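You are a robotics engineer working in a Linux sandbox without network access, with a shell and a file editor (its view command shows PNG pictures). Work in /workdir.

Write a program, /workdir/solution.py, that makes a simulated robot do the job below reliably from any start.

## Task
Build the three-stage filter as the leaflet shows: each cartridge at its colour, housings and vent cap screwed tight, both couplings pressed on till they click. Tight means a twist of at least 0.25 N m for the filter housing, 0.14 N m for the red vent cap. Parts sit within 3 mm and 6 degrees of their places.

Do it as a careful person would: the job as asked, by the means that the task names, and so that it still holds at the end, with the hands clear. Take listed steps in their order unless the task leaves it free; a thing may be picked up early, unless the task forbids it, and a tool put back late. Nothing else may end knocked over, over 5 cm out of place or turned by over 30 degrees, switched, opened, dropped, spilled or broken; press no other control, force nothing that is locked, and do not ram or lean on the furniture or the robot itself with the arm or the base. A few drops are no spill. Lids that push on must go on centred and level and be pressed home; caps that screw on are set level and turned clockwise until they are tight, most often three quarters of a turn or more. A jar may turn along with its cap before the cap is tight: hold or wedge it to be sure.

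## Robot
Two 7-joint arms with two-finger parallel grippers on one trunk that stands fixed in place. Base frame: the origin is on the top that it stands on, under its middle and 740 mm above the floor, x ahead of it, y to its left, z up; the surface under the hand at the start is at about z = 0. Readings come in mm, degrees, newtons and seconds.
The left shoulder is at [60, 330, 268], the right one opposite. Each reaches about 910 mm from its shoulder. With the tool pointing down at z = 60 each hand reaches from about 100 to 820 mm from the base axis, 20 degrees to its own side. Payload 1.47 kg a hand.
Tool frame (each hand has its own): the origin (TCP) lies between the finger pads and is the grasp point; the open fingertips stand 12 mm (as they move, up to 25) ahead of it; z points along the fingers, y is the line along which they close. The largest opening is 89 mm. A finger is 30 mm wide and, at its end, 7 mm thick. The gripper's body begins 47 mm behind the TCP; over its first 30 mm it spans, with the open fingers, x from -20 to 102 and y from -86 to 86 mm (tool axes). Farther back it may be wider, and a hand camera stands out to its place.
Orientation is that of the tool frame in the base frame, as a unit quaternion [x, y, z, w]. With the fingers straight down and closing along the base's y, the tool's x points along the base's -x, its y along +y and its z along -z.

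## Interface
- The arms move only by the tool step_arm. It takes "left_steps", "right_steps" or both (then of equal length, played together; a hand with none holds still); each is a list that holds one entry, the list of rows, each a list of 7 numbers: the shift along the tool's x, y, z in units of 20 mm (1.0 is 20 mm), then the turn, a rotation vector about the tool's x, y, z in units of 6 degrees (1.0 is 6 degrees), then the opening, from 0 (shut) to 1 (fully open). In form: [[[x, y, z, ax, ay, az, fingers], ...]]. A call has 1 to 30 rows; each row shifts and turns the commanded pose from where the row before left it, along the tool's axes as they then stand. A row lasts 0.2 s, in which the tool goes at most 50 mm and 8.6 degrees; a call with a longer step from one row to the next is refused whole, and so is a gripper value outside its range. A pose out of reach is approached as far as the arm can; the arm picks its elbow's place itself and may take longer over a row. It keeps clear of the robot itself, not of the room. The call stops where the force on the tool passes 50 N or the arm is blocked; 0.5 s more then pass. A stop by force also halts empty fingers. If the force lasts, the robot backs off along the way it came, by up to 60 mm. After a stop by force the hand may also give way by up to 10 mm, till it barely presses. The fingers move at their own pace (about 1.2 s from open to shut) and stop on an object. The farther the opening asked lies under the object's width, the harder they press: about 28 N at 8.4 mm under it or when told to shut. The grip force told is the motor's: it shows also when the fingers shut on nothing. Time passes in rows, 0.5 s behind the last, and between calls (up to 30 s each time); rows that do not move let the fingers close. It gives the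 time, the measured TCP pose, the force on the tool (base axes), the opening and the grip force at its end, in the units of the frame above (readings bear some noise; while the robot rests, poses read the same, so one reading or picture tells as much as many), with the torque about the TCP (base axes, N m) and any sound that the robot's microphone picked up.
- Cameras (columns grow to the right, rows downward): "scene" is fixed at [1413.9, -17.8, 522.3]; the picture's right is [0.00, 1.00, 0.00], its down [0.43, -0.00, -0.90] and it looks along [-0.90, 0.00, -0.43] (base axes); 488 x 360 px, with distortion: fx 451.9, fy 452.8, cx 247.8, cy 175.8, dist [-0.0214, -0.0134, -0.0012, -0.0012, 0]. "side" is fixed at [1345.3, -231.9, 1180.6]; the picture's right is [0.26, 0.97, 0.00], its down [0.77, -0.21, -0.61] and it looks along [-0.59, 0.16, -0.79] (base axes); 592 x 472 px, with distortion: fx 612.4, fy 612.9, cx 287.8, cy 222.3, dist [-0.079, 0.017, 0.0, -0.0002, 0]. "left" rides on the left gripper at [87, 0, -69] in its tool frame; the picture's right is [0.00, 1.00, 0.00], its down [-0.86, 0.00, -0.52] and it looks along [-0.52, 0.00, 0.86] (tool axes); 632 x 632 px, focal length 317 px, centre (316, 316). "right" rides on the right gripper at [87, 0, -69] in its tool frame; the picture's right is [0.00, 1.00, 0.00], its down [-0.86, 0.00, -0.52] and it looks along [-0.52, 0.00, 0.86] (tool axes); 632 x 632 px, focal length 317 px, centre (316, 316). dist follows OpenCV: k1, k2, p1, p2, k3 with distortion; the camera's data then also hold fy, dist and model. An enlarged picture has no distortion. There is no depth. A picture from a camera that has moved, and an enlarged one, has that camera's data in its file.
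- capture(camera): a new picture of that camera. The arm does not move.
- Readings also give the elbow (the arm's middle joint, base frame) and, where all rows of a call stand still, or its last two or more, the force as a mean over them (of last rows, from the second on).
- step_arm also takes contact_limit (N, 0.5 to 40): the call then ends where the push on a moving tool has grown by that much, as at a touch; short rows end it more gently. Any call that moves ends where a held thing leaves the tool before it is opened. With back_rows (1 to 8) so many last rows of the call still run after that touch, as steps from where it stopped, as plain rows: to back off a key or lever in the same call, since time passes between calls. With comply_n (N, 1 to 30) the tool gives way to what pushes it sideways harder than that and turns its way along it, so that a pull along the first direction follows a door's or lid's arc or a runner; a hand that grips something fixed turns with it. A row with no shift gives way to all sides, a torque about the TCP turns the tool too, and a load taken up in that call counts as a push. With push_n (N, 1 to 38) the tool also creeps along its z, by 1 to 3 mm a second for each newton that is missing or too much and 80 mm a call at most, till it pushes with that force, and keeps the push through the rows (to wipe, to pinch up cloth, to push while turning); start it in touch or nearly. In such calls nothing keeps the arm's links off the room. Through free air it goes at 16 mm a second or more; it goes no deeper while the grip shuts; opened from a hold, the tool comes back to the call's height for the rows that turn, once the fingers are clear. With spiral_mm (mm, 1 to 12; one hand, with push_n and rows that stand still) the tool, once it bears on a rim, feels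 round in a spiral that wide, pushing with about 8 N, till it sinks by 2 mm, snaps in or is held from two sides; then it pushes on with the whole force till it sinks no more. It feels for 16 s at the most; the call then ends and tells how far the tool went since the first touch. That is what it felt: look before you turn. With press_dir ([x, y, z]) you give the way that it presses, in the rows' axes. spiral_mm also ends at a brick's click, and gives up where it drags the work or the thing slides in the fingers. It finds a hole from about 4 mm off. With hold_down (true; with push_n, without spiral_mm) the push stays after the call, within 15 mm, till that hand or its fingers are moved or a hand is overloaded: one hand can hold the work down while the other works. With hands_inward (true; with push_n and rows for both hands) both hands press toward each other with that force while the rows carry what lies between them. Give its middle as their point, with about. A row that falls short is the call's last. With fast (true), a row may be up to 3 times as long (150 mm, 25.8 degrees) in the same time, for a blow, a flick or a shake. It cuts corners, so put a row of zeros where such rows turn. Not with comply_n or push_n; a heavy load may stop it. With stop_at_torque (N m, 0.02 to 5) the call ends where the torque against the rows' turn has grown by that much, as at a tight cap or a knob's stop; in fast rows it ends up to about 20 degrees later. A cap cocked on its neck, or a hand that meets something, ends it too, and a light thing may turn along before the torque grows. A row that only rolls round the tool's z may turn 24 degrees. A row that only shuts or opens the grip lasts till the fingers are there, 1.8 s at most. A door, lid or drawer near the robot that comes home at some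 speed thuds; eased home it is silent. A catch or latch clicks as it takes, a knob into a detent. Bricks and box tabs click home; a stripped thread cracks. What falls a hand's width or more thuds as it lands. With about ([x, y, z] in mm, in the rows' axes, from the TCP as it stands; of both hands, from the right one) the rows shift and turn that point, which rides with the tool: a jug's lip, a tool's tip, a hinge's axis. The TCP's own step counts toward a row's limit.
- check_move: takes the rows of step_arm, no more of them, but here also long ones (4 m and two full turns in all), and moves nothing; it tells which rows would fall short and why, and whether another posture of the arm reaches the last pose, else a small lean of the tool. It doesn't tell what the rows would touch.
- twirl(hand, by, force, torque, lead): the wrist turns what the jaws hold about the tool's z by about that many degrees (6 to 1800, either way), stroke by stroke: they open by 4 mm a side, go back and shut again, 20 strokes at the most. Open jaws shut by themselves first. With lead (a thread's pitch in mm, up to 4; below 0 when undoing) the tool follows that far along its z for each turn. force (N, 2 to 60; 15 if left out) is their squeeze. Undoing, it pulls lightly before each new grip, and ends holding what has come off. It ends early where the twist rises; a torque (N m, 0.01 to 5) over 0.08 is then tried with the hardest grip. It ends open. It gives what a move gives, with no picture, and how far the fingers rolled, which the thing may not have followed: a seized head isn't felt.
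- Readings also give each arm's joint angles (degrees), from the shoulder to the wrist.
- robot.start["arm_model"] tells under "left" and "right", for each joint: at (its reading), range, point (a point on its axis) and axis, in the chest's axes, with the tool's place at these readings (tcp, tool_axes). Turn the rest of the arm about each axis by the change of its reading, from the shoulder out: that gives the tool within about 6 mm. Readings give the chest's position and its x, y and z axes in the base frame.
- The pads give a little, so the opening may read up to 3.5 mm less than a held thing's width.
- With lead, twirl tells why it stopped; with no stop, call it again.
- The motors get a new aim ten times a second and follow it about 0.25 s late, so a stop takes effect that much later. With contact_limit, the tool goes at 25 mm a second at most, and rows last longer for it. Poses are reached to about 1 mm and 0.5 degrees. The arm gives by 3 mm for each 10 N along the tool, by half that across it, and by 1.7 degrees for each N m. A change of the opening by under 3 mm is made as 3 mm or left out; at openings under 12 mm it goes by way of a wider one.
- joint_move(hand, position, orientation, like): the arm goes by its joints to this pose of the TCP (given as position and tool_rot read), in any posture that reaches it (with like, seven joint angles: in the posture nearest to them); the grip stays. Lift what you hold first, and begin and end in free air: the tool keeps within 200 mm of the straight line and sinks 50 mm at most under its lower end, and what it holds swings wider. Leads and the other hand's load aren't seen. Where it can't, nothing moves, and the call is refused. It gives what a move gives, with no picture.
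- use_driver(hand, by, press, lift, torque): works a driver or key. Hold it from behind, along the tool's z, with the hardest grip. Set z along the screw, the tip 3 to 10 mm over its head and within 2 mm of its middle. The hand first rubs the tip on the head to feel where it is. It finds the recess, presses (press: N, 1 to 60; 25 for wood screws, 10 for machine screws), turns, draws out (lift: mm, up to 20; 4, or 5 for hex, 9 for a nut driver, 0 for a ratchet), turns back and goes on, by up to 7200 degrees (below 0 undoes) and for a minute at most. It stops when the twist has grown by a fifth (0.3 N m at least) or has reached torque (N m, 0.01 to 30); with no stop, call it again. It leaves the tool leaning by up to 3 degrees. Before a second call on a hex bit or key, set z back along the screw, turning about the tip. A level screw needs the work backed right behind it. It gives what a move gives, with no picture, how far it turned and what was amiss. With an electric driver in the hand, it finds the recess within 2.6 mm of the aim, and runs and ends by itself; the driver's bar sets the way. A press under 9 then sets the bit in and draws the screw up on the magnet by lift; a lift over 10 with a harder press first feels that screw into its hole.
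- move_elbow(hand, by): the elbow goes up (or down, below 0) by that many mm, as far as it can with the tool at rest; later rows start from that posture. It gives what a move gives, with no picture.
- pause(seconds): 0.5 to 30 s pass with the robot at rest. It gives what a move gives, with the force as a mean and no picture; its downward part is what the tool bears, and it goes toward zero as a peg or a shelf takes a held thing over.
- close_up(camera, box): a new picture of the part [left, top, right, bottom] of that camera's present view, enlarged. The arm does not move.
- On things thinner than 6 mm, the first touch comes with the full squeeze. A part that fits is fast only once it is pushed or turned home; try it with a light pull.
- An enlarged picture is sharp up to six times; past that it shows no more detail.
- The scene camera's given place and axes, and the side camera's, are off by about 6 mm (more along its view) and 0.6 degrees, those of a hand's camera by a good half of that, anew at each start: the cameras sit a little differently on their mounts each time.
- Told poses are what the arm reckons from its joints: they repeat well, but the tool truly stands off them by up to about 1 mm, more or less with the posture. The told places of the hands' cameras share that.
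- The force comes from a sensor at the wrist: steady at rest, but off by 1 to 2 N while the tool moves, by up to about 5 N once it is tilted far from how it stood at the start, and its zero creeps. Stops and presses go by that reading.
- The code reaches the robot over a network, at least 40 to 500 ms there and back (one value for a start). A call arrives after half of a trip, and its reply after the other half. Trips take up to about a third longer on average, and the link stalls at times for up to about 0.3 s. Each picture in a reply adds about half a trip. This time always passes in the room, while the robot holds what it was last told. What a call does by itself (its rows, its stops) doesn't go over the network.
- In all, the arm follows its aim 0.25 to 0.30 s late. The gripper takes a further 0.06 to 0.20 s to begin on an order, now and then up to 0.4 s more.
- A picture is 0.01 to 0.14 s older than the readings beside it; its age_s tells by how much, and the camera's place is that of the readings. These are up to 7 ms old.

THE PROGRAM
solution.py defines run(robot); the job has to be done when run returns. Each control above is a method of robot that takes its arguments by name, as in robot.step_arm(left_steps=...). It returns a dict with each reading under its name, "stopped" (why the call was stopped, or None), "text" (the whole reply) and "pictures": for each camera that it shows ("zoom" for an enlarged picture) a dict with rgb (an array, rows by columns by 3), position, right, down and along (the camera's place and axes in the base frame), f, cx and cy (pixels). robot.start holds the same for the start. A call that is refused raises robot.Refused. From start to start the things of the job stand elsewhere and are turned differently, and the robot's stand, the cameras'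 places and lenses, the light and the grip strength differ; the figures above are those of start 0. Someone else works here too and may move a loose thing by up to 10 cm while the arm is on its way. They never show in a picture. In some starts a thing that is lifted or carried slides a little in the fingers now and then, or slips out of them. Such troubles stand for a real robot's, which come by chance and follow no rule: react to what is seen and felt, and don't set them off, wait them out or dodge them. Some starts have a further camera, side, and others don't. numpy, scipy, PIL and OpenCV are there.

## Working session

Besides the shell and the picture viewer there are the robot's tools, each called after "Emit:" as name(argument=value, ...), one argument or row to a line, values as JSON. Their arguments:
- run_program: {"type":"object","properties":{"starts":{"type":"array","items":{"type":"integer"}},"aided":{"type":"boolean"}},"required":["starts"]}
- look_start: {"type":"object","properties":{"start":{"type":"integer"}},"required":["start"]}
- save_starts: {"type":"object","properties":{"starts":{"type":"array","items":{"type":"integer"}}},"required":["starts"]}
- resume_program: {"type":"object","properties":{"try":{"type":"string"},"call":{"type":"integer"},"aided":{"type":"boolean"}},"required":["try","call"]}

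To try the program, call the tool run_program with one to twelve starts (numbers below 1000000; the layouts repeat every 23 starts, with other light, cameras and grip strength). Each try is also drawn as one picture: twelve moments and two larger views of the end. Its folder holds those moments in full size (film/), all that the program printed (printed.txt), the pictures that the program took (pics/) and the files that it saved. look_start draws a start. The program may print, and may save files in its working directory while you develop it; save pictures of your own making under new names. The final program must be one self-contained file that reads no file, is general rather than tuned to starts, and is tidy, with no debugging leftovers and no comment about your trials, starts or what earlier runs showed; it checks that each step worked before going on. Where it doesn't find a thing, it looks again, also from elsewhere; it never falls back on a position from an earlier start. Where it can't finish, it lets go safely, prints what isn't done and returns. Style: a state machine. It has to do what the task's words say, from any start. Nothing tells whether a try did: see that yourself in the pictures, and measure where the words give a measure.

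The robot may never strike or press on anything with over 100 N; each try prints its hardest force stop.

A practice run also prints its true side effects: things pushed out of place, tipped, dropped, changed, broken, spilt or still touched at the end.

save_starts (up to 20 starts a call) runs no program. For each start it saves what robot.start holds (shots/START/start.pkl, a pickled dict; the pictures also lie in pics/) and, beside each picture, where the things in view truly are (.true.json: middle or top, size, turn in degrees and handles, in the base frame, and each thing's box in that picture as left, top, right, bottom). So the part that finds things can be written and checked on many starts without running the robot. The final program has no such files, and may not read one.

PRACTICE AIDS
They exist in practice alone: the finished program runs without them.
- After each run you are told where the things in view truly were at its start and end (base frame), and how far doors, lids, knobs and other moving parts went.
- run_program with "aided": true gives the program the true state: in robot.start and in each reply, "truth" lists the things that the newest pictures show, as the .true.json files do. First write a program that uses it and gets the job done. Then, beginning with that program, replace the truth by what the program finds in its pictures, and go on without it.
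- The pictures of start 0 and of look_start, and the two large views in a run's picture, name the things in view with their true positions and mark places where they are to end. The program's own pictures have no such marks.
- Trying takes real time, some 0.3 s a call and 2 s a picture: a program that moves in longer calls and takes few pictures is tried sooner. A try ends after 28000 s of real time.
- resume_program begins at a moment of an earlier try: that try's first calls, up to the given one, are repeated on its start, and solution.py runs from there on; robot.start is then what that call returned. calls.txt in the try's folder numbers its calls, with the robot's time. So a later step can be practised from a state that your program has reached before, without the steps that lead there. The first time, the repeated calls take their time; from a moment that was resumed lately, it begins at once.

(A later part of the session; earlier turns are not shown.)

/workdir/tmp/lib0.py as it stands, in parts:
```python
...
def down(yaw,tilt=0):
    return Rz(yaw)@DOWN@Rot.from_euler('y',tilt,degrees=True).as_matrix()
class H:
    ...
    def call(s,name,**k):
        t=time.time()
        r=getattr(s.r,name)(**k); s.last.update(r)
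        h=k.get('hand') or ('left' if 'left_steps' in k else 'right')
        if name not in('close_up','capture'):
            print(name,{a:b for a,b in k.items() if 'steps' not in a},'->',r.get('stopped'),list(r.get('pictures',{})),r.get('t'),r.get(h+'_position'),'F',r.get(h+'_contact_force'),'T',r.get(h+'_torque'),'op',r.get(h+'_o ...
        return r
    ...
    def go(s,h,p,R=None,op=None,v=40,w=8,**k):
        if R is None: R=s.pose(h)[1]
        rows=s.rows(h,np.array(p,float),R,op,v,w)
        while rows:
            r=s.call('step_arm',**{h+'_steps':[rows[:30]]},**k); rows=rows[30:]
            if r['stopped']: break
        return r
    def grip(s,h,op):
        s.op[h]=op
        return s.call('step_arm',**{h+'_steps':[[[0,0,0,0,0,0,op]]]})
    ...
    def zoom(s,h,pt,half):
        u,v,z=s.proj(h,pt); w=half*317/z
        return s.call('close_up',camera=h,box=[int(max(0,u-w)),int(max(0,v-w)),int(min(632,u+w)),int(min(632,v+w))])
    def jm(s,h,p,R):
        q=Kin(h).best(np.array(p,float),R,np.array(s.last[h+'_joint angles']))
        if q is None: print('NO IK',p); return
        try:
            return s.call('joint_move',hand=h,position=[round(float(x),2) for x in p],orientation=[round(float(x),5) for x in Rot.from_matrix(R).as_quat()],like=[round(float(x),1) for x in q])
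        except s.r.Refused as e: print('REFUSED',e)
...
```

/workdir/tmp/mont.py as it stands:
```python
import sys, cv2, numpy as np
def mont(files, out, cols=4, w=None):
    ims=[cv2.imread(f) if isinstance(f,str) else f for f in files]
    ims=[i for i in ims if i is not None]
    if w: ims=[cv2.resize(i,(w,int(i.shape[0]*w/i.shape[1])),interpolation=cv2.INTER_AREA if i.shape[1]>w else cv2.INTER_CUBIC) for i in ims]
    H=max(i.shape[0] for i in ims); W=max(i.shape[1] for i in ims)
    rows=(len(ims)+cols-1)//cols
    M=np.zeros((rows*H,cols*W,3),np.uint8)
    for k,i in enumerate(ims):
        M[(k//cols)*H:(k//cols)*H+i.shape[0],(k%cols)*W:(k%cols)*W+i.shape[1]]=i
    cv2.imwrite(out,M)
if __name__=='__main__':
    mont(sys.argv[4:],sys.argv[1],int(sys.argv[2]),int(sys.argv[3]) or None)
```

View /workdir/tmp/m1.png

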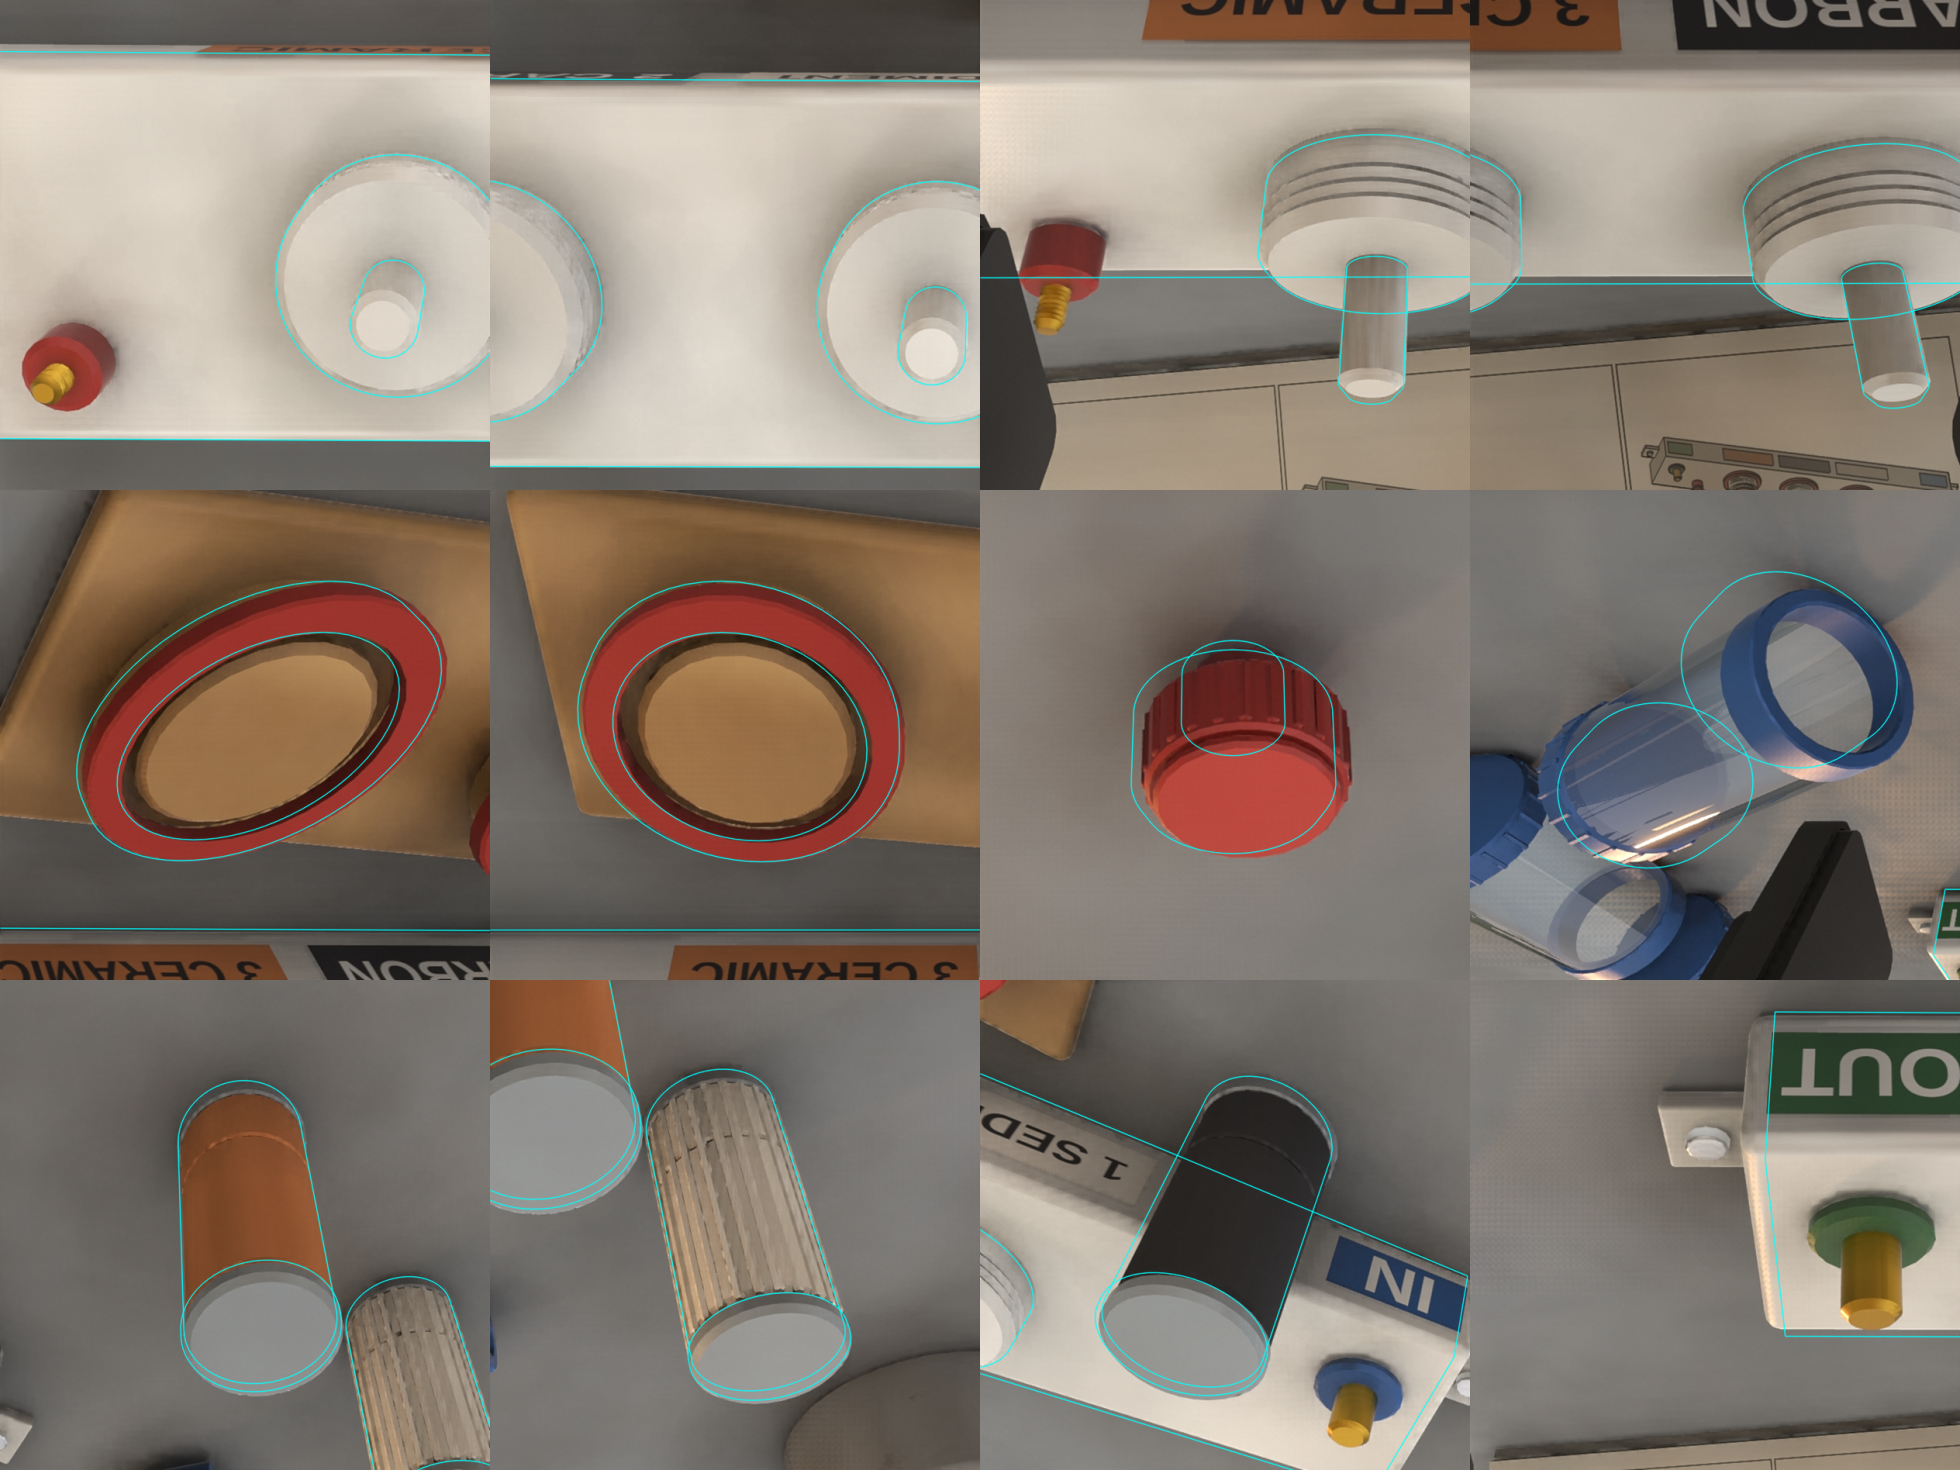

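```bash
cd /workdir; python3 - <<'EOF'
s=open('tmp/lib0.py').read()
s=s.replace("""{a:b for a,b in k.items() if 'steps' not in a},'->',r.get('stopped'),list(r.get('pictures',{})),""","""{a:b for a,b in k.items() if 'steps' not in a and a not in('like','orientation','position','hand')},'->',r.get('stopped'),""").replace("""'J',r.get(h+'_joint angles'),""","""'J7',r.get(h+'_joint angles')[6],""").replace("""('left_','right_','chest','t:')""","""('left_','right_','chest','t:','right joints','left joints')""")
s+='''
    def still(s,h,n,**k):
        return s.call('step_arm',**{h+'_steps':[[[0,0,0,0,0,0,s.op[h]]]*n]},**k)
    def truth(s,*names):
        for t in s.last.get('truth',[]):
            if any(n in t['name'] for n in names): print('   TRUE',t['name'],t['centre'],t['yaw'],t['tilt'],t['foot_top_z'])
def tip(w): return 12+np.sqrt(55**2-(w/2-8.935)**2)-42.04
'''
open('tmp/lib0.py','w').write(s)
EOF
(sed '/__main__/,$d' tmp/kin.py; cat tmp/lib0.py) > solution.py; cat >> solution.py <<'EOF'
def run(robot):
    a=H(robot); h='right'
    a.jm('left',[250,450,400],down(100))
    R=down(200)
    a.jm(h,[500,-250,250],R)
    a.jm(h,[600,-209,120],R); a.grip(h,45/89)
    a.go(h,[600,-209,8+tip(25)],R,v=15); a.grip(h,0)
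    a.go(h,[600,-209,120],R); a.zoom(h,[600,-209,100],40)
    a.jm(h,[656,60.5,100],R); a.go(h,[656,60.5,33+55+5],R); a.zoom(h,[656,60.5,60],40)
    a.go(h,[656,60.5,33+44],R,v=2,contact_limit=4); a.zoom(h,[656,60.5,60],40); a.truth('cap')
    for i in range(3):
        r=a.call('twirl',hand=h,by=720,force=15,torque=0.2,lead=1.0); print(r['text'].split('\n')[-6:])
        a.zoom(h,[656,60.5,60],40); a.truth('cap')
    a.op[h]=45/89; a.grip(h,45/89)
    a.go(h,[656,60.5,130])
    a.zoom(h,[656,60.5,60],40); a.truth('cap')
    # ring
    R=down(180)
    a.grip(h,72/89)
    a.jm(h,[599.5,-75,130],R)
    a.go(h,[599.5,-75,16+tip(58)],R,v=15); a.grip(h,55/89); a.zoom(h,[599.5,-75,20],50)
    a.go(h,[599.5,-75,130],R); a.zoom(h,[599.5,-75,110],50); a.truth('ring')
    a.go(h,[589,40.5,130],R); a.go(h,[589,40.5,57+19],R); a.zoom(h,[589,40.5,55],50); a.truth('ring')
    a.go(h,[589,40.5,37+tip(58)],R,v=3,contact_limit=4); a.zoom(h,[589,40.5,45],50); a.truth('ring')
    a.grip(h,70/89); a.go(h,[589,40.5,140],R);a.zoom(h,[589,40.5,45],50); a.truth('ring')
    # cartridge
    a.grip(h,55/89)
    a.jm(h,[400,-50,220],R);a.jm(h,[247,-98,160],R)
    a.go(h,[247,-98,80],R,v=15); a.grip(h,0); a.go(h,[247,-98,190],R); a.zoom(h,[247,-98,150],70); a.truth('orange')
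    a.jm(h,[589,40.5,190],R); a.go(h,[589,40.5,80+80],R); a.zoom(h,[589,40.5,80],50); a.truth('orange')
    a.go(h,[589,40.5,80+48],R,v=3,contact_limit=5); a.zoom(h,[589,40.5,60],50); a.truth('orange')
    a.still(h,8,push_n=15); a.zoom(h,[589,40.5,60],50); a.truth('orange')
    a.still(h,8,push_n=25); a.zoom(h,[589,40.5,60],50); a.truth('orange')
    a.grip(h,55/89); a.go(h,[589,40.5,200],R); a.zoom(h,[589,40.5,90],70); a.truth('orange')
EOF
cat > tmp/show.sh <<'EOF'
#!/bin/bash
# usage: show.sh [cols] [width] [pattern]
cd /workdir; d=$(ls -d runs/* | tail -1); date; echo $d
python3 tmp/mont.py tmp/m1.png ${1:-6} ${2:-320} $(ls $d/pics/*${3:-zoom}.png)
EOF
chmod +x tmp/show.sh
```

```text
(no output)
```

Emit:
run_program(
  starts=[0],
  aided=true,
)

```text
start 0: the program ran to its end; ended at 88 s after 56 calls; force stops 0; side effects: none; picture: runs/008_start0/film.png
truly, at the start (base frame, mm): red seal ring middle [430.0, -57.0, 21.0], turned -6.0 degrees; white sediment cartridge middle [168.0, -73.0, 42.0], turned 154.0 degrees; red seal ring middle [515.0, -66.0, 21.0], turned -6.0 degrees; black carbon cartridge middle [345.0, -19.0, 42.0], turned 165.0 degrees; red seal ring middle [599.0, -75.0, 21.0], turned -6.0 degrees; orange ceramic cartridge middle [247.0, -98.0, 42.0], turned -162.0 degrees; filter housing middle [857.0, 59.0, 29.0], turned -76.0 degrees; filter housing middle [871.0, -83.0, 29.0], turned -77.0 degrees; filter housing middle [745.0, -193.0, 29.0], turned 42.0 degrees; blue hose coupling middle [197.0, 36.0, 13.0], turned 46.0 degrees; green hose coupling middle [188.0, 241.0, 13.0], turned -109.0 degrees; red vent cap middle [600.0, -209.0, 10.0], turned -119.0 degrees; filter leaflet middle [615.0,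 300.0, 133.0], turned 12.0 degrees; seal board middle [515.0, -66.0, 11.0], turned -6.0 degrees
truly, at the end (base frame, mm): red seal ring middle [430.0, -57.0, 21.0], turned -6.0 degrees; white sediment cartridge middle [168.0, -73.0, 42.0], turned 154.0 degrees; red seal ring middle [515.0, -66.0, 21.0], turned -6.0 degrees; black carbon cartridge middle [345.0, -19.0, 42.0], turned 165.0 degrees; red seal ring middle [598.0, -75.0, 21.0], turned -7.0 degrees; orange ceramic cartridge middle [590.0, 41.0, 93.0], turned -163.0 degrees; filter housing middle [857.0, 59.0, 29.0], turned -76.0 degrees; filter housing middle [871.0, -83.0, 29.0], turned -77.0 degrees; filter housing middle [745.0, -193.0, 29.0], turned 42.0 degrees; blue hose coupling middle [197.0, 36.0, 13.0], turned 46.0 degrees; green hose coupling middle [188.0, 241.0, 13.0], turned -109.0 degrees; red vent cap middle [654.0, -173.0, 10.0], turned -122.0 degrees; seal board middle [515.0, -66.0, 11.0], turned -6.0 degrees; filter leaflet middle [615.0, 300.0, 133.0], turned 12.0 degrees

   TRUE red seal ring [515.0, -66.0, 21.0] -6.0 0 [18.0, 23.0]
   TRUE red seal ring [598.0, -75.0, 21.0] -7.0 0 [18.0, 23.0]
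step_arm {} -> None 54.5 [588.5, 39.7, 58.0] F [0.0, -0.3, 0.1] T [0.04, -0.01, 0.01] op 69.6 0.1 J7 35.5 | []
step_arm {} -> None 56.0 [589.2, 41.2, 139.3] F [0.0, 0.3, 0.4] T [-0.05, -0.01, 0.0] op 69.6 0.0 J7 35.4 | []
   TRUE red seal ring [430.0, -57.0, 21.0] -6.0 0 [18.0, 23.0]
   TRUE red seal ring [515.0, -66.0, 21.0] -6.0 0 [18.0, 23.0]
   TRUE red seal ring [598.0, -75.0, 21.0] -7.0 0 [18.0, 23.0]
step_arm {} -> None 58.0 [589.3, 41.1, 139.1] F [-0.1, 0.2, 0.1] T [-0.04, 0.0, 0.0] op 54.8 0.2 J7 35.4 | []
joint_move {} -> None 60.1 [399.7, -49.6, 219.3] F [0.1, -0.1, 0.2] T [0.02, 0.03, 0.0] op 54.8 0.1 J7 39.0 | []
joint_move {} -> None 62.6 [246.8, -98.2, 159.6] F [-0.1, 0.1, 0.0] T [-0.03, -0.01, 0.0] op 54.8 0.0 J7 49.9 | []
step_arm {} -> None 64.6 [247.3, -97.8, 79.8] F [0.2, -0.1, 0.0] T [0.0, 0.04, 0.01] op 54.8 0.0 J7 49.8 | []
step_arm {} -> None 66.5 [247.3, -97.8, 80.0] F [0.0, 0.0, 0.3] T [-0.04, 0.04, 0.0] op 33.6 28.1 J7 49.8 | []
step_arm {} -> None 67.9 [246.8, -97.9, 189.9] F [0.3, 0.4, -0.6] T [-0.05, 0.03, 0.0] op 33.6 28.0 J7 50.0 | []
   TRUE orange ceramic cartridge [246.0, -98.0, 152.0] -162.0 0 [110.0, 194.0]
joint_move {} -> None 71.8 [588.7, 40.3, 190.9] F [0.0, -0.4, -0.7] T [0.06, 0.0, -0.01] op 33.6 28.0 J7 34.8 | []
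step_arm {} -> None 73.1 [588.7, 40.4, 159.0] F [0.2, 0.3, -0.8] T [-0.04, 0.04, 0.0] op 33.6 28.0 J7 35.0 | []
   TRUE orange ceramic cartridge [588.0, 40.0, 122.0] -162.0 0 [79.0, 164.0]
step_arm {'contact_limit': 5} -> None 76.5 [589.7, 40.2, 130.9] F [2.2, -1.2, 3.1] T [-0.06, -0.03, 0.01] op 33.6 27.8 J7 35.0 | []
   TRUE orange ceramic cartridge [589.0, 40.0, 93.0] -162.0 0 [51.0, 135.0]
step_arm {'push_n': 15} -> None 79.4 [590.4, 40.6, 130.9] F [-3.5, -4.5, 14.2] T [-0.41, 0.08, 0.05] op 33.6 27.5 J7 34.9 | []
   TRUE orange ceramic cartridge [590.0, 41.0, 93.0] -162.0 0 [51.0, 135.0]
step_arm {'push_n': 25} -> None 82.5 [590.7, 40.6, 130.8] F [-7.1, -8.0, 23.6] T [-0.3, 0.2, 0.03] op 33.6 28.3 J7 35.0 | []
   TRUE orange ceramic cartridge [590.0, 41.0, 93.0] -163.0 0 [51.0, 135.0]
step_arm {} -> None 85.3 [590.0, 40.5, 130.7] F [0.1, 0.0, 0.1] T [-0.01, 0.01, 0.01] op 54.4 0.1 J7 35.1 | []
step_arm {} -> None 87.3 [589.2, 40.4, 181.9] F [0.1, 0.0, 0.0] T [0.0, 0.01, 0.0] op 54.4 0.1 J7 35.3 | []
   TRUE orange ceramic cartridge [590.0, 41.0, 93.0] -163.0 0 [51.0, 135.0]
```

```bash
cd /workdir; tmp/show.sh; cut -c1-330 $(ls -d runs/* | tail -1)/printed.txt
```

```text
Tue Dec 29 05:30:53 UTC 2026
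runs/008_start0
joint_move {} -> None 2.9 [249.8, 450.2, 400.3] F [0.0, -0.2, -0.1] T [0.04, 0.0, -0.01] op 88.8 0.1 J7 -112.4 | []
joint_move {} -> None 6.7 [499.9, -250.2, 249.5] F [0.1, -0.3, 0.2] T [0.04, 0.01, 0.01] op 88.8 0.1 J7 -8.9 | []
joint_move {} -> None 9.2 [600.1, -209.1, 120.1] F [0.3, -0.3, -0.1] T [0.05, 0.05, 0.0] op 88.8 0.1 J7 -6.9 | []
step_arm {} -> None 11.0 [599.9, -210.0, 120.1] F [0.4, -0.3, 0.1] T [0.04, 0.05, -0.01] op 44.9 0.0 J7 -7.1 | []
step_arm {} -> None 13.0 [599.7, -208.7, 33.5] F [0.1, -0.3, 0.0] T [0.04, 0.02, 0.0] op 44.9 0.1 J7 -6.3 | []
step_arm {} -> None 14.9 [599.5, -208.8, 33.6] F [0.1, -0.3, 0.0] T [0.05, 0.02, 0.01] op 0.0 20.8 J7 -6.3 | []
step_arm {} -> None 17.1 [600.6, -208.5, 119.4] F [-0.1, -0.1, 0.1] T [0.01, -0.02, 0.01] op 0.0 21.2 J7 -6.9 | []
joint_move {} -> None 20.6 [656.3, 59.9, 100.6] F [0.0, -0.3, -0.3] T [0.04, 0.0, 0.01] op 0.0 21.2 J7 13.3 | []
step_arm {} -> None 22.4 [655.3, 61.1, 92.0] F [0.0, 0.2, -0.1] T [-0.04, 0.01, 0.0] op 0.0 21.1 J7 13.4 | []
step_arm {'contact_limit': 4} -> stopped in row 8 (right hand): the force on the tool changed by as much as was asked; the commanded pose now lies on the row's line, as far along as the tool got 25.6 [656.7, 60.7, 79.1] F [0.0, -0.3, 0.6] T [0.0, 0.03, 0.0] op 0.0 21.1 J7 13.5 | ["stopped in row 8 (right hand): the force on the 
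   TRUE red vent cap [654.0, -173.0, 10.0] -122.0 0 [0.0, 20.0]
twirl {'by': 720, 'force': 15, 'torque': 0.2, 'lead': 1.0} -> the jaws are shut, and hold nothing 28.4 [656.7, 60.8, 79.1] F [0.2, -0.1, 0.1] T [0.01, 0.03, 0.0] op 0.0 21.4 J7 13.5 | ['fingers rolled: 0.0', 'strokes: 0', 'stopped: the jaws are shut, and hold nothing']
['right_elbow: [298.8, -174.0, 351.1]', 'chest position: [0.1, -0.0, 267.9]', 'chest axes: [[1.0, 0.0, 0.0], [0.0, 1.0, 0.0], [0.0, 0.0, 1.0]]', 'fingers rolled: 0.0', 'strokes: 0', 'stopped: the jaws are shut, and hold nothing']
   TRUE red vent cap [654.0, -173.0, 10.0] -122.0 0 [0.0, 20.0]
twirl {'by': 720, 'force': 15, 'torque': 0.2, 'lead': 1.0} -> the jaws are shut, and hold nothing 31.1 [656.8, 60.8, 79.1] F [0.3, -0.1, 0.1] T [0.01, 0.03, 0.0] op 0.0 21.3 J7 13.5 | ['fingers rolled: 0.0', 'strokes: 0', 'stopped: the jaws are shut, and hold nothing']
['right_elbow: [298.8, -174.0, 351.1]', 'chest position: [0.1, -0.0, 267.9]', 'chest axes: [[1.0, 0.0, 0.0], [0.0, 1.0, 0.0], [0.0, 0.0, 1.0]]', 'fingers rolled: 0.0', 'strokes: 0', 'stopped: the jaws are shut, and hold nothing']
   TRUE red vent cap [654.0, -173.0, 10.0] -122.0 0 [0.0, 20.0]
twirl {'by': 720, 'force': 15, 'torque': 0.2, 'lead': 1.0} -> the jaws are shut, and hold nothing 33.9 [656.8, 60.8, 79.1] F [0.1, -0.2, 0.2] T [0.02, 0.03, 0.01] op 0.0 20.7 J7 13.5 | ['fingers rolled: 0.0', 'strokes: 0', 'stopped: the jaws are shut, and hold nothing']
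['right_elbow: [298.8, -174.0, 351.1]', 'chest position: [0.1, -0.0, 267.9]', 'chest axes: [[1.0, 0.0, 0.0], [0.0, 1.0, 0.0], [0.0, 0.0, 1.0]]', 'fingers rolled: 0.0', 'strokes: 0', 'stopped: the jaws are shut, and hold nothing']
   TRUE red vent cap [654.0, -173.0, 10.0] -122.0 0 [0.0, 20.0]
step_arm {} -> None 35.9 [656.7, 61.0, 79.3] F [0.3, 0.0, 0.3] T [0.0, 0.04, 0.0] op 44.9 0.2 J7 13.9 | []
step_arm {} -> None 37.1 [655.1, 59.6, 129.4] F [0.2, 0.0, -0.8] T [-0.02, 0.04, 0.0] op 44.9 0.0 J7 13.8 | []
   TRUE red vent cap [654.0, -173.0, 10.0] -122.0 0 [0.0, 20.0]
step_arm {} -> None 39.1 [655.3, 59.7, 129.7] F [0.0, 0.1, 0.0] T [-0.02, 0.0, 0.01] op 71.5 0.0 J7 13.8 | []
joint_move {} -> None 41.3 [599.8, -75.6, 130.4] F [0.5, -0.4, 0.0] T [0.05, 0.08, 0.0] op 71.5 0.1 J7 24.0 | []
step_arm {} -> None 43.5 [599.5, -74.5, 36.2] F [0.3, -0.2, 0.3] T [0.03, 0.04, 0.0] op 71.5 0.1 J7 25.0 | []
step_arm {} -> None 44.9 [599.5, -74.7, 36.3] F [0.2, -0.4, 0.5] T [0.03, 0.02, 0.0] op 58.0 7.4 J7 25.0 | []
step_arm {} -> stopped in row 3 (right hand): the held thing left the tool; the commanded pose is now the measured one 46.8 [599.5, -74.9, 108.2] F [0.1, -0.2, 0.2] T [0.02, 0.02, 0.0] op 54.8 0.0 J7 25.1 | ['stopped in row 3 (right hand): the held thing left the tool; the commanded pose is now the measured one']
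   TRUE red seal ring [430.0, -57.0, 21.0] -6.0 0 [18.0, 23.0]
   TRUE red seal ring [515.0, -66.0, 21.0] -6.0 0 [18.0, 23.0]
   TRUE red seal ring [598.0, -75.0, 21.0] -7.0 0 [18.0, 23.0]
step_arm {} -> None 48.7 [589.4, 40.2, 130.7] F [0.2, -0.3, 0.4] T [0.03, 0.03, 0.0] op 54.8 0.1 J7 35.5 | []
step_arm {} -> None 49.9 [588.9, 41.9, 76.6] F [0.1, 0.0, 0.2] T [-0.01, 0.02, 0.0] op 54.8 0.0 J7 35.4 | []
   TRUE red seal ring [430.0, -57.0, 21.0] -6.0 0 [18.0, 23.0]
   TRUE red seal ring [515.0, -66.0, 21.0] -6.0 0 [18.0, 23.0]
   TRUE red seal ring [598.0, -75.0, 21.0] -7.0 0 [18.0, 23.0]
step_arm {'contact_limit': 4} -> None 52.6 [588.7, 39.5, 57.7] F [0.3, -0.2, 0.2] T [0.03, 0.04, 0.0] op 54.8 0.1 J7 35.3 | []
   TRUE red seal ring [430.0, -57.0, 21.0] -6.0 0 [18.0, 23.0]
   TRUE red seal ring [515.0, -66.0, 21.0] -6.0 0 [18.0, 23.0]
   TRUE red seal ring [598.0, -75.0, 21.0] -7.0 0 [18.0, 23.0]
step_arm {} -> None 54.5 [588.5, 39.7, 58.0] F [0.0, -0.3, 0.1] T [0.04, -0.01, 0.01] op 69.6 0.1 J7 35.5 | []
step_arm {} -> None 56.0 [589.2, 41.2, 139.3] F [0.0, 0.3, 0.4] T [-0.05, -0.01, 0.0] op 69.6 0.0 J7 35.4 | []
   TRUE red seal ring [430.0, -57.0, 21.0] -6.0 0 [18.0, 23.0]
   TRUE red seal ring [515.0, -66.0, 21.0] -6.0 0 [18.0, 23.0]
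   TRUE red seal ring [598.0, -75.0, 21.0] -7.0 0 [18.0, 23.0]
step_arm {} -> None 58.0 [589.3, 41.1, 139.1] F [-0.1, 0.2, 0.1] T [-0.04, 0.0, 0.0] op 54.8 0.2 J7 35.4 | []
joint_move {} -> None 60.1 [399.7, -49.6, 219.3] F [0.1, -0.1, 0.2] T [0.02, 0.03, 0.0] op 54.8 0.1 J7 39.0 | []
joint_move {} -> None 62.6 [246.8, -98.2, 159.6] F [-0.1, 0.1, 0.0] T [-0.03, -0.01, 0.0] op 54.8 0.0 J7 49.9 | []
step_arm {} -> None 64.6 [247.3, -97.8, 79.8] F [0.2, -0.1, 0.0] T [0.0, 0.04, 0.01] op 54.8 0.0 J7 49.8 | []
step_arm {} -> None 66.5 [247.3, -97.8, 80.0] F [0.0, 0.0, 0.3] T [-0.04, 0.04, 0.0] op 33.6 28.1 J7 49.8 | []
step_arm {} -> None 67.9 [246.8, -97.9, 189.9] F [0.3, 0.4, -0.6] T [-0.05, 0.03, 0.0] op 33.6 28.0 J7 50.0 | []
   TRUE orange ceramic cartridge [246.0, -98.0, 152.0] -162.0 0 [110.0, 194.0]
joint_move {} -> None 71.8 [588.7, 40.3, 190.9] F [0.0, -0.4, -0.7] T [0.06, 0.0, -0.01] op 33.6 28.0 J7 34.8 | []
step_arm {} -> None 73.1 [588.7, 40.4, 159.0] F [0.2, 0.3, -0.8] T [-0.04, 0.04, 0.0] op 33.6 28.0 J7 35.0 | []
   TRUE orange ceramic cartridge [588.0, 40.0, 122.0] -162.0 0 [79.0, 164.0]
step_arm {'contact_limit': 5} -> None 76.5 [589.7, 40.2, 130.9] F [2.2, -1.2, 3.1] T [-0.06, -0.03, 0.01] op 33.6 27.8 J7 35.0 | []
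   TRUE orange ceramic cartridge [589.0, 40.0, 93.0] -162.0 0 [51.0, 135.0]
step_arm {'push_n': 15} -> None 79.4 [590.4, 40.6, 130.9] F [-3.5, -4.5, 14.2] T [-0.41, 0.08, 0.05] op 33.6 27.5 J7 34.9 | []
   TRUE orange ceramic cartridge [590.0, 41.0, 93.0] -162.0 0 [51.0, 135.0]
step_arm {'push_n': 25} -> None 82.5 [590.7, 40.6, 130.8] F [-7.1, -8.0, 23.6] T [-0.3, 0.2, 0.03] op 33.6 28.3 J7 35.0 | []
   TRUE orange ceramic cartridge [590.0, 41.0, 93.0] -163.0 0 [51.0, 135.0]
step_arm {} -> None 85.3 [590.0, 40.5, 130.7] F [0.1, 0.0, 0.1] T [-0.01, 0.01, 0.01] op 54.4 0.1 J7 35.1 | []
step_arm {} -> None 87.3 [589.2, 40.4, 181.9] F [0.1, 0.0, 0.0] T [0.0, 0.01, 0.0] op 54.4 0.1 J7 35.3 | []
   TRUE orange ceramic cartridge [590.0, 41.0, 93.0] -163.0 0 [51.0, 135.0]
```

View /workdir/tmp/m1.png

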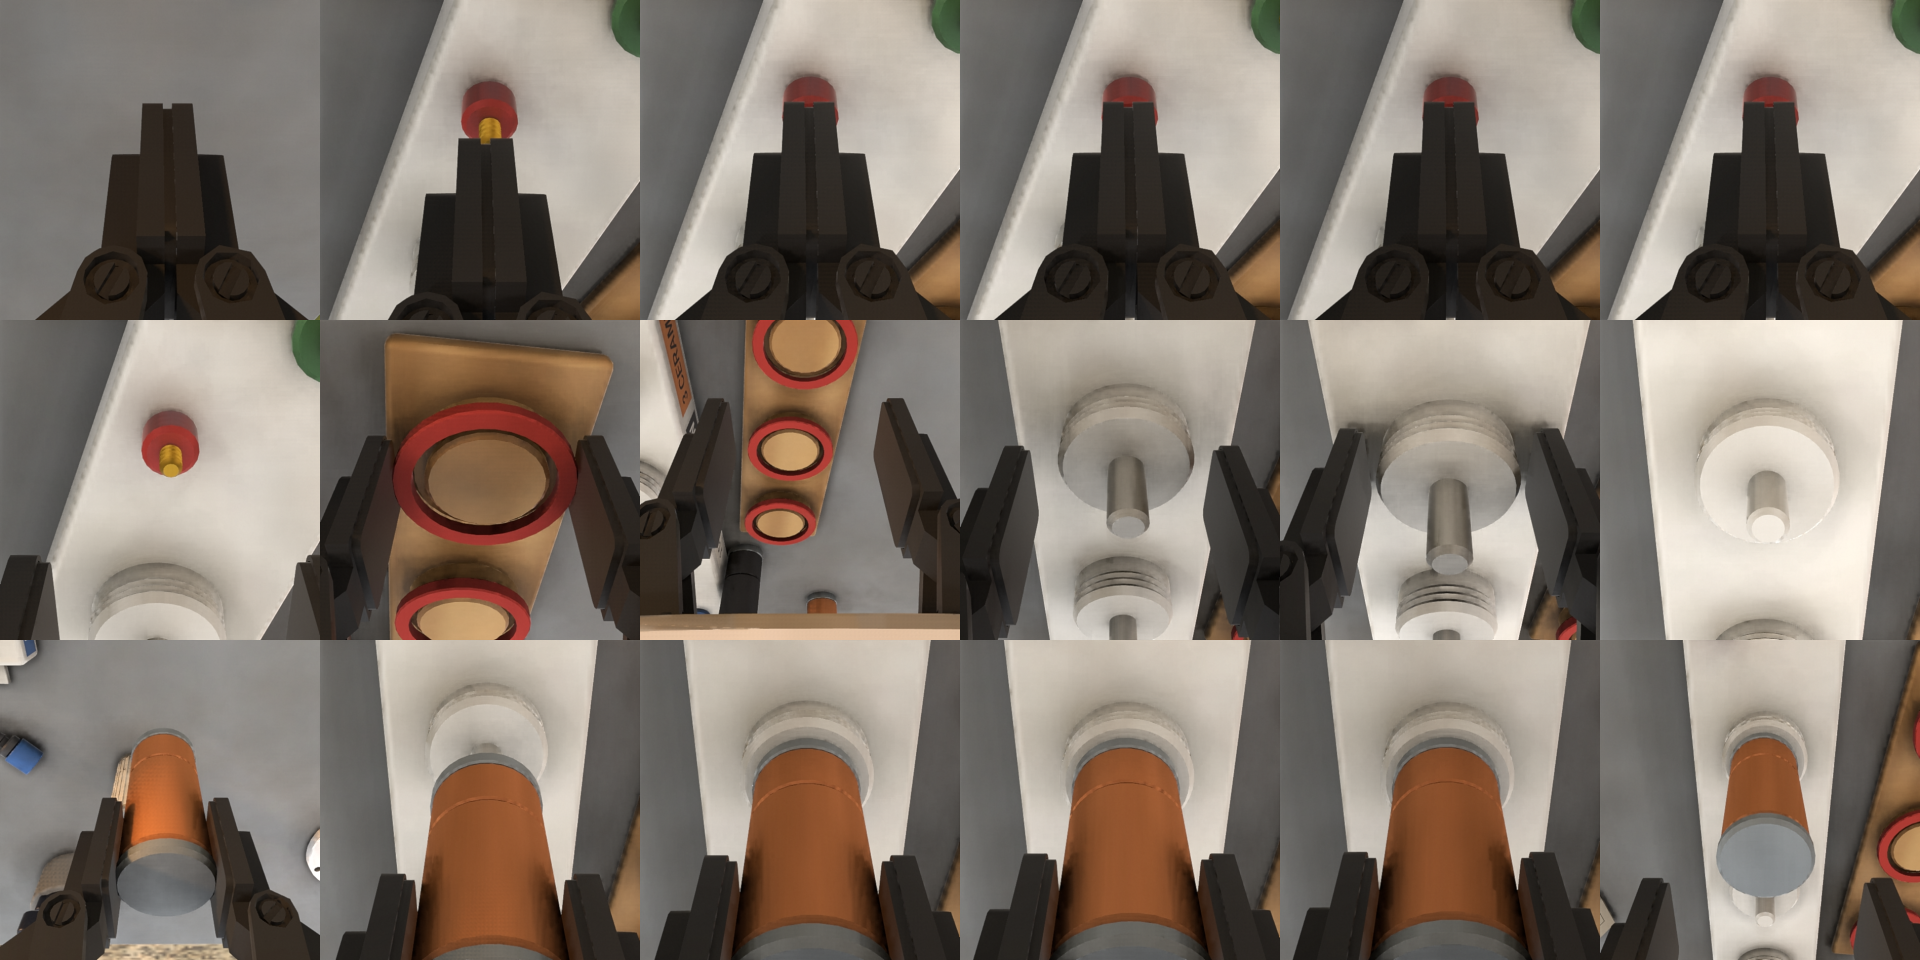

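```bash
cd /workdir; cat >> tmp/lib0.py <<'EOF'
def where(a,name,near=None):
    T=[t for t in a.last['truth'] if name in t['name']]
    if near is not None: T.sort(key=lambda t:np.linalg.norm(np.array(t['centre'][:2])-near[:2]))
    return np.array(T[0]['centre'])
EOF
(sed '/__main__/,$d' tmp/kin.py; cat tmp/lib0.py) > solution.py; cat >> solution.py <<'EOF'
def run(robot):
    a=H(robot); h='right'
    a.jm('left',[250,450,400],down(100))
    R=down(200)
    a.jm(h,[500,-250,250],R); a.call('capture',camera=h); a.truth('cap')
    a.jm(h,[600,-209,160],R); a.grip(h,45/89); a.call('capture',camera=h); a.truth('cap')
    c=where(a,'cap'); a.go(h,[c[0],c[1],90],R); a.call('capture',camera=h); a.truth('cap'); c=where(a,'cap')
    a.go(h,[c[0],c[1],8+tip(25)],R,v=15); a.grip(h,0)
    a.go(h,[c[0],c[1],120],R); a.zoom(h,[c[0],c[1],100],40); a.truth('cap')
    a.jm(h,[656,60.5,100],R); a.go(h,[656,60.5,33+55+5],R); a.zoom(h,[656,60.5,60],40); a.truth('cap')
    a.go(h,[656,60.5,33+44],R,v=2,contact_limit=4); a.zoom(h,[656,60.5,60],40); a.truth('cap')
    for i in range(3):
        r=a.call('twirl',hand=h,by=720,force=15,torque=0.2,lead=1.0)
        a.zoom(h,[656,60.5,60],40); a.truth('cap')
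    a.op[h]=45/89; a.grip(h,45/89)
    a.go(h,[656,60.5,130])
    a.zoom(h,[656,60.5,60],40); a.truth('cap')
    # ring
    R=down(180)
    for c,b,w in(((599.4,-75),589,55),((514.7,-66),499,50),((430,-57),409,56.5)):
        a.grip(h,72/89)
        a.jm(h,[*c,130],R)
        a.go(h,[*c,15+tip(58)],R,v=15); a.grip(h,w/89); a.call('pause',seconds=1); a.zoom(h,[*c,20],50)
        a.go(h,[*c,45+tip(58)],R,v=4); a.zoom(h,[*c,45],50); a.truth('ring')
        a.go(h,[*c,130],R,v=15); a.zoom(h,[*c,110],50)
        a.go(h,[b,40.5,130],R); a.go(h,[b,40.5,57+19],R); a.zoom(h,[b,40.5,55],50); a.truth('ring')
        a.go(h,[b,40.5,36+tip(58)],R,v=3,contact_limit=4); a.zoom(h,[b,40.5,45],50)
        a.grip(h,70/89); a.go(h,[b,40.5,140],R);a.zoom(h,[b,40.5,45],50); a.truth('ring')
EOF
```

```text
(no output)
```

Emit:
run_program(
  starts=[0],
  aided=true,
)

```text
start 0: the program ran to its end; ended at 200 s after 80 calls; force stops 0; side effects: none; picture: runs/009_start0/film.png
truly, at the start (base frame, mm): red seal ring middle [430.0, -57.0, 21.0], turned -6.0 degrees; white sediment cartridge middle [168.0, -73.0, 42.0], turned 154.0 degrees; red seal ring middle [515.0, -66.0, 21.0], turned -6.0 degrees; black carbon cartridge middle [345.0, -19.0, 42.0], turned 165.0 degrees; red seal ring middle [599.0, -75.0, 21.0], turned -6.0 degrees; orange ceramic cartridge middle [247.0, -98.0, 42.0], turned -162.0 degrees; filter housing middle [857.0, 59.0, 29.0], turned -76.0 degrees; filter housing middle [871.0, -83.0, 29.0], turned -77.0 degrees; filter housing middle [745.0, -193.0, 29.0], turned 42.0 degrees; blue hose coupling middle [197.0, 36.0, 13.0], turned 46.0 degrees; green hose coupling middle [188.0, 241.0, 13.0], turned -109.0 degrees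; red vent cap middle [600.0, -209.0, 10.0], turned -119.0 degrees; filter leaflet middle [615.0, 300.0, 133.0], turned 12.0 degrees; seal board middle [515.0, -66.0, 11.0], turned -6.0 degrees
truly, at the end (base frame, mm): red seal ring middle [429.0, -57.0, 21.0], turned -7.0 degrees; white sediment cartridge middle [168.0, -73.0, 42.0], turned 154.0 degrees; red seal ring middle [514.0, -66.0, 21.0], turned -7.0 degrees; black carbon cartridge middle [345.0, -19.0, 42.0], turned 165.0 degrees; red seal ring middle [600.0, -75.0, 21.0], turned -7.0 degrees; orange ceramic cartridge middle [247.0, -98.0, 42.0], turned -162.0 degrees; filter housing middle [857.0, 59.0, 29.0], turned -76.0 degrees; filter housing middle [871.0, -83.0, 29.0], turned -77.0 degrees; filter housing middle [745.0, -193.0, 29.0], turned 42.0 degrees; blue hose coupling middle [197.0, 36.0, 13.0], turned 46.0 degrees; green hose coupling middle [188.0, 241.0, 13.0], turned -109.0 degrees; red vent cap middle [657.0, 60.0, 56.0], turned -118.0 degrees; seal board middle [515.0, -66.0, 11.0], turned -6.0 degrees; filter leaflet middle [615.0, 300.0, 133.0], turned 12.0 degrees
0.1, 0.3] T [-0.02, 0.0, 0.0] op 70.0 0.0 J7 41.6 | []
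step_arm {} -> None 176.1 [498.7, 40.9, 139.7] F [0.1, 0.3, 0.4] T [-0.05, 0.02, 0.01] op 70.0 0.1 J7 41.4 | []
   TRUE red seal ring [430.0, -57.0, 21.0] -6.0 0 [18.0, 23.0]
   TRUE red seal ring [514.0, -66.0, 21.0] -7.0 0 [18.0, 23.0]
   TRUE red seal ring [600.0, -75.0, 21.0] -7.0 0 [18.0, 23.0]
step_arm {} -> None 178.1 [498.6, 40.2, 139.9] F [-0.2, -0.1, 0.5] T [0.01, -0.02, 0.01] op 73.2 0.1 J7 41.3 | []
joint_move {} -> None 179.9 [429.4, -57.2, 130.2] F [0.3, 0.0, 0.4] T [-0.01, 0.06, 0.0] op 73.2 0.0 J7 36.0 | []
step_arm {} -> None 182.3 [430.3, -57.1, 35.9] F [0.4, -0.6, 0.4] T [0.06, 0.06, 0.0] op 73.2 0.0 J7 35.2 | []
step_arm {} -> None 183.7 [430.7, -57.5, 36.2] F [0.4, -0.5, 0.3] T [0.06, 0.05, 0.0] op 58.0 4.5 J7 35.4 | []
pause {'seconds': 1} -> None 185.5 [430.7, -57.5, 36.2] F [0.4, -0.5, 0.4] T [0.06, 0.04, 0.01] op 58.0 4.4 J7 35.4 | []
step_arm {} -> stopped in row 6 (right hand): the held thing left the tool; the commanded pose is now the measured one 187.6 [430.1, -56.3, 55.3] F [0.0, 0.2, 0.4] T [-0.04, 0.0, 0.0] op 55.9 0.1 J7 35.8 | ['stopped in row 6 (right hand): the held thing left the tool; the commanded pose is now the measured one']
   TRUE red seal ring [429.0, -57.0, 21.0] -7.0 0 [18.0, 23.0]
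   TRUE red seal ring [514.0, -66.0, 21.0] -7.0 0 [18.0, 23.0]
   TRUE red seal ring [600.0, -75.0, 21.0] -7.0 0 [18.0, 23.0]
step_arm {} -> None 190.1 [430.0, -56.6, 130.1] F [-0.2, -0.3, 0.3] T [0.03, -0.02, 0.01] op 55.9 0.1 J7 36.3 | []
step_arm {} -> None 192.2 [408.9, 40.2, 129.2] F [-0.5, -0.4, -0.2] T [0.05, -0.06, -0.01] op 55.9 0.1 J7 47.5 | []
step_arm {} -> None 193.4 [409.8, 41.3, 77.3] F [0.1, 0.2, 0.4] T [-0.03, 0.02, 0.0] op 55.9 0.1 J7 47.2 | []
   TRUE red seal ring [429.0, -57.0, 21.0] -7.0 0 [18.0, 23.0]
   TRUE red seal ring [514.0, -66.0, 21.0] -7.0 0 [18.0, 23.0]
   TRUE red seal ring [600.0, -75.0, 21.0] -7.0 0 [18.0, 23.0]
step_arm {'contact_limit': 4} -> None 196.0 [409.0, 40.9, 56.6] F [0.2, -0.4, 0.3] T [0.05, 0.04, 0.0] op 55.9 0.1 J7 47.8 | []
step_arm {} -> None 197.8 [408.8, 40.7, 56.3] F [0.2, -0.4, 0.2] T [0.05, 0.04, 0.0] op 70.0 0.1 J7 47.8 | []
step_arm {} -> None 199.3 [408.6, 39.9, 139.9] F [-0.2, 0.1, 0.6] T [-0.03, -0.02, 0.0] op 70.0 0.1 J7 47.4 | []
   TRUE red seal ring [429.0, -57.0, 21.0] -7.0 0 [18.0, 23.0]
   TRUE red seal ring [514.0, -66.0, 21.0] -7.0 0 [18.0, 23.0]
   TRUE red seal ring [600.0, -75.0, 21.0] -7.0 0 [18.0, 23.0]
```

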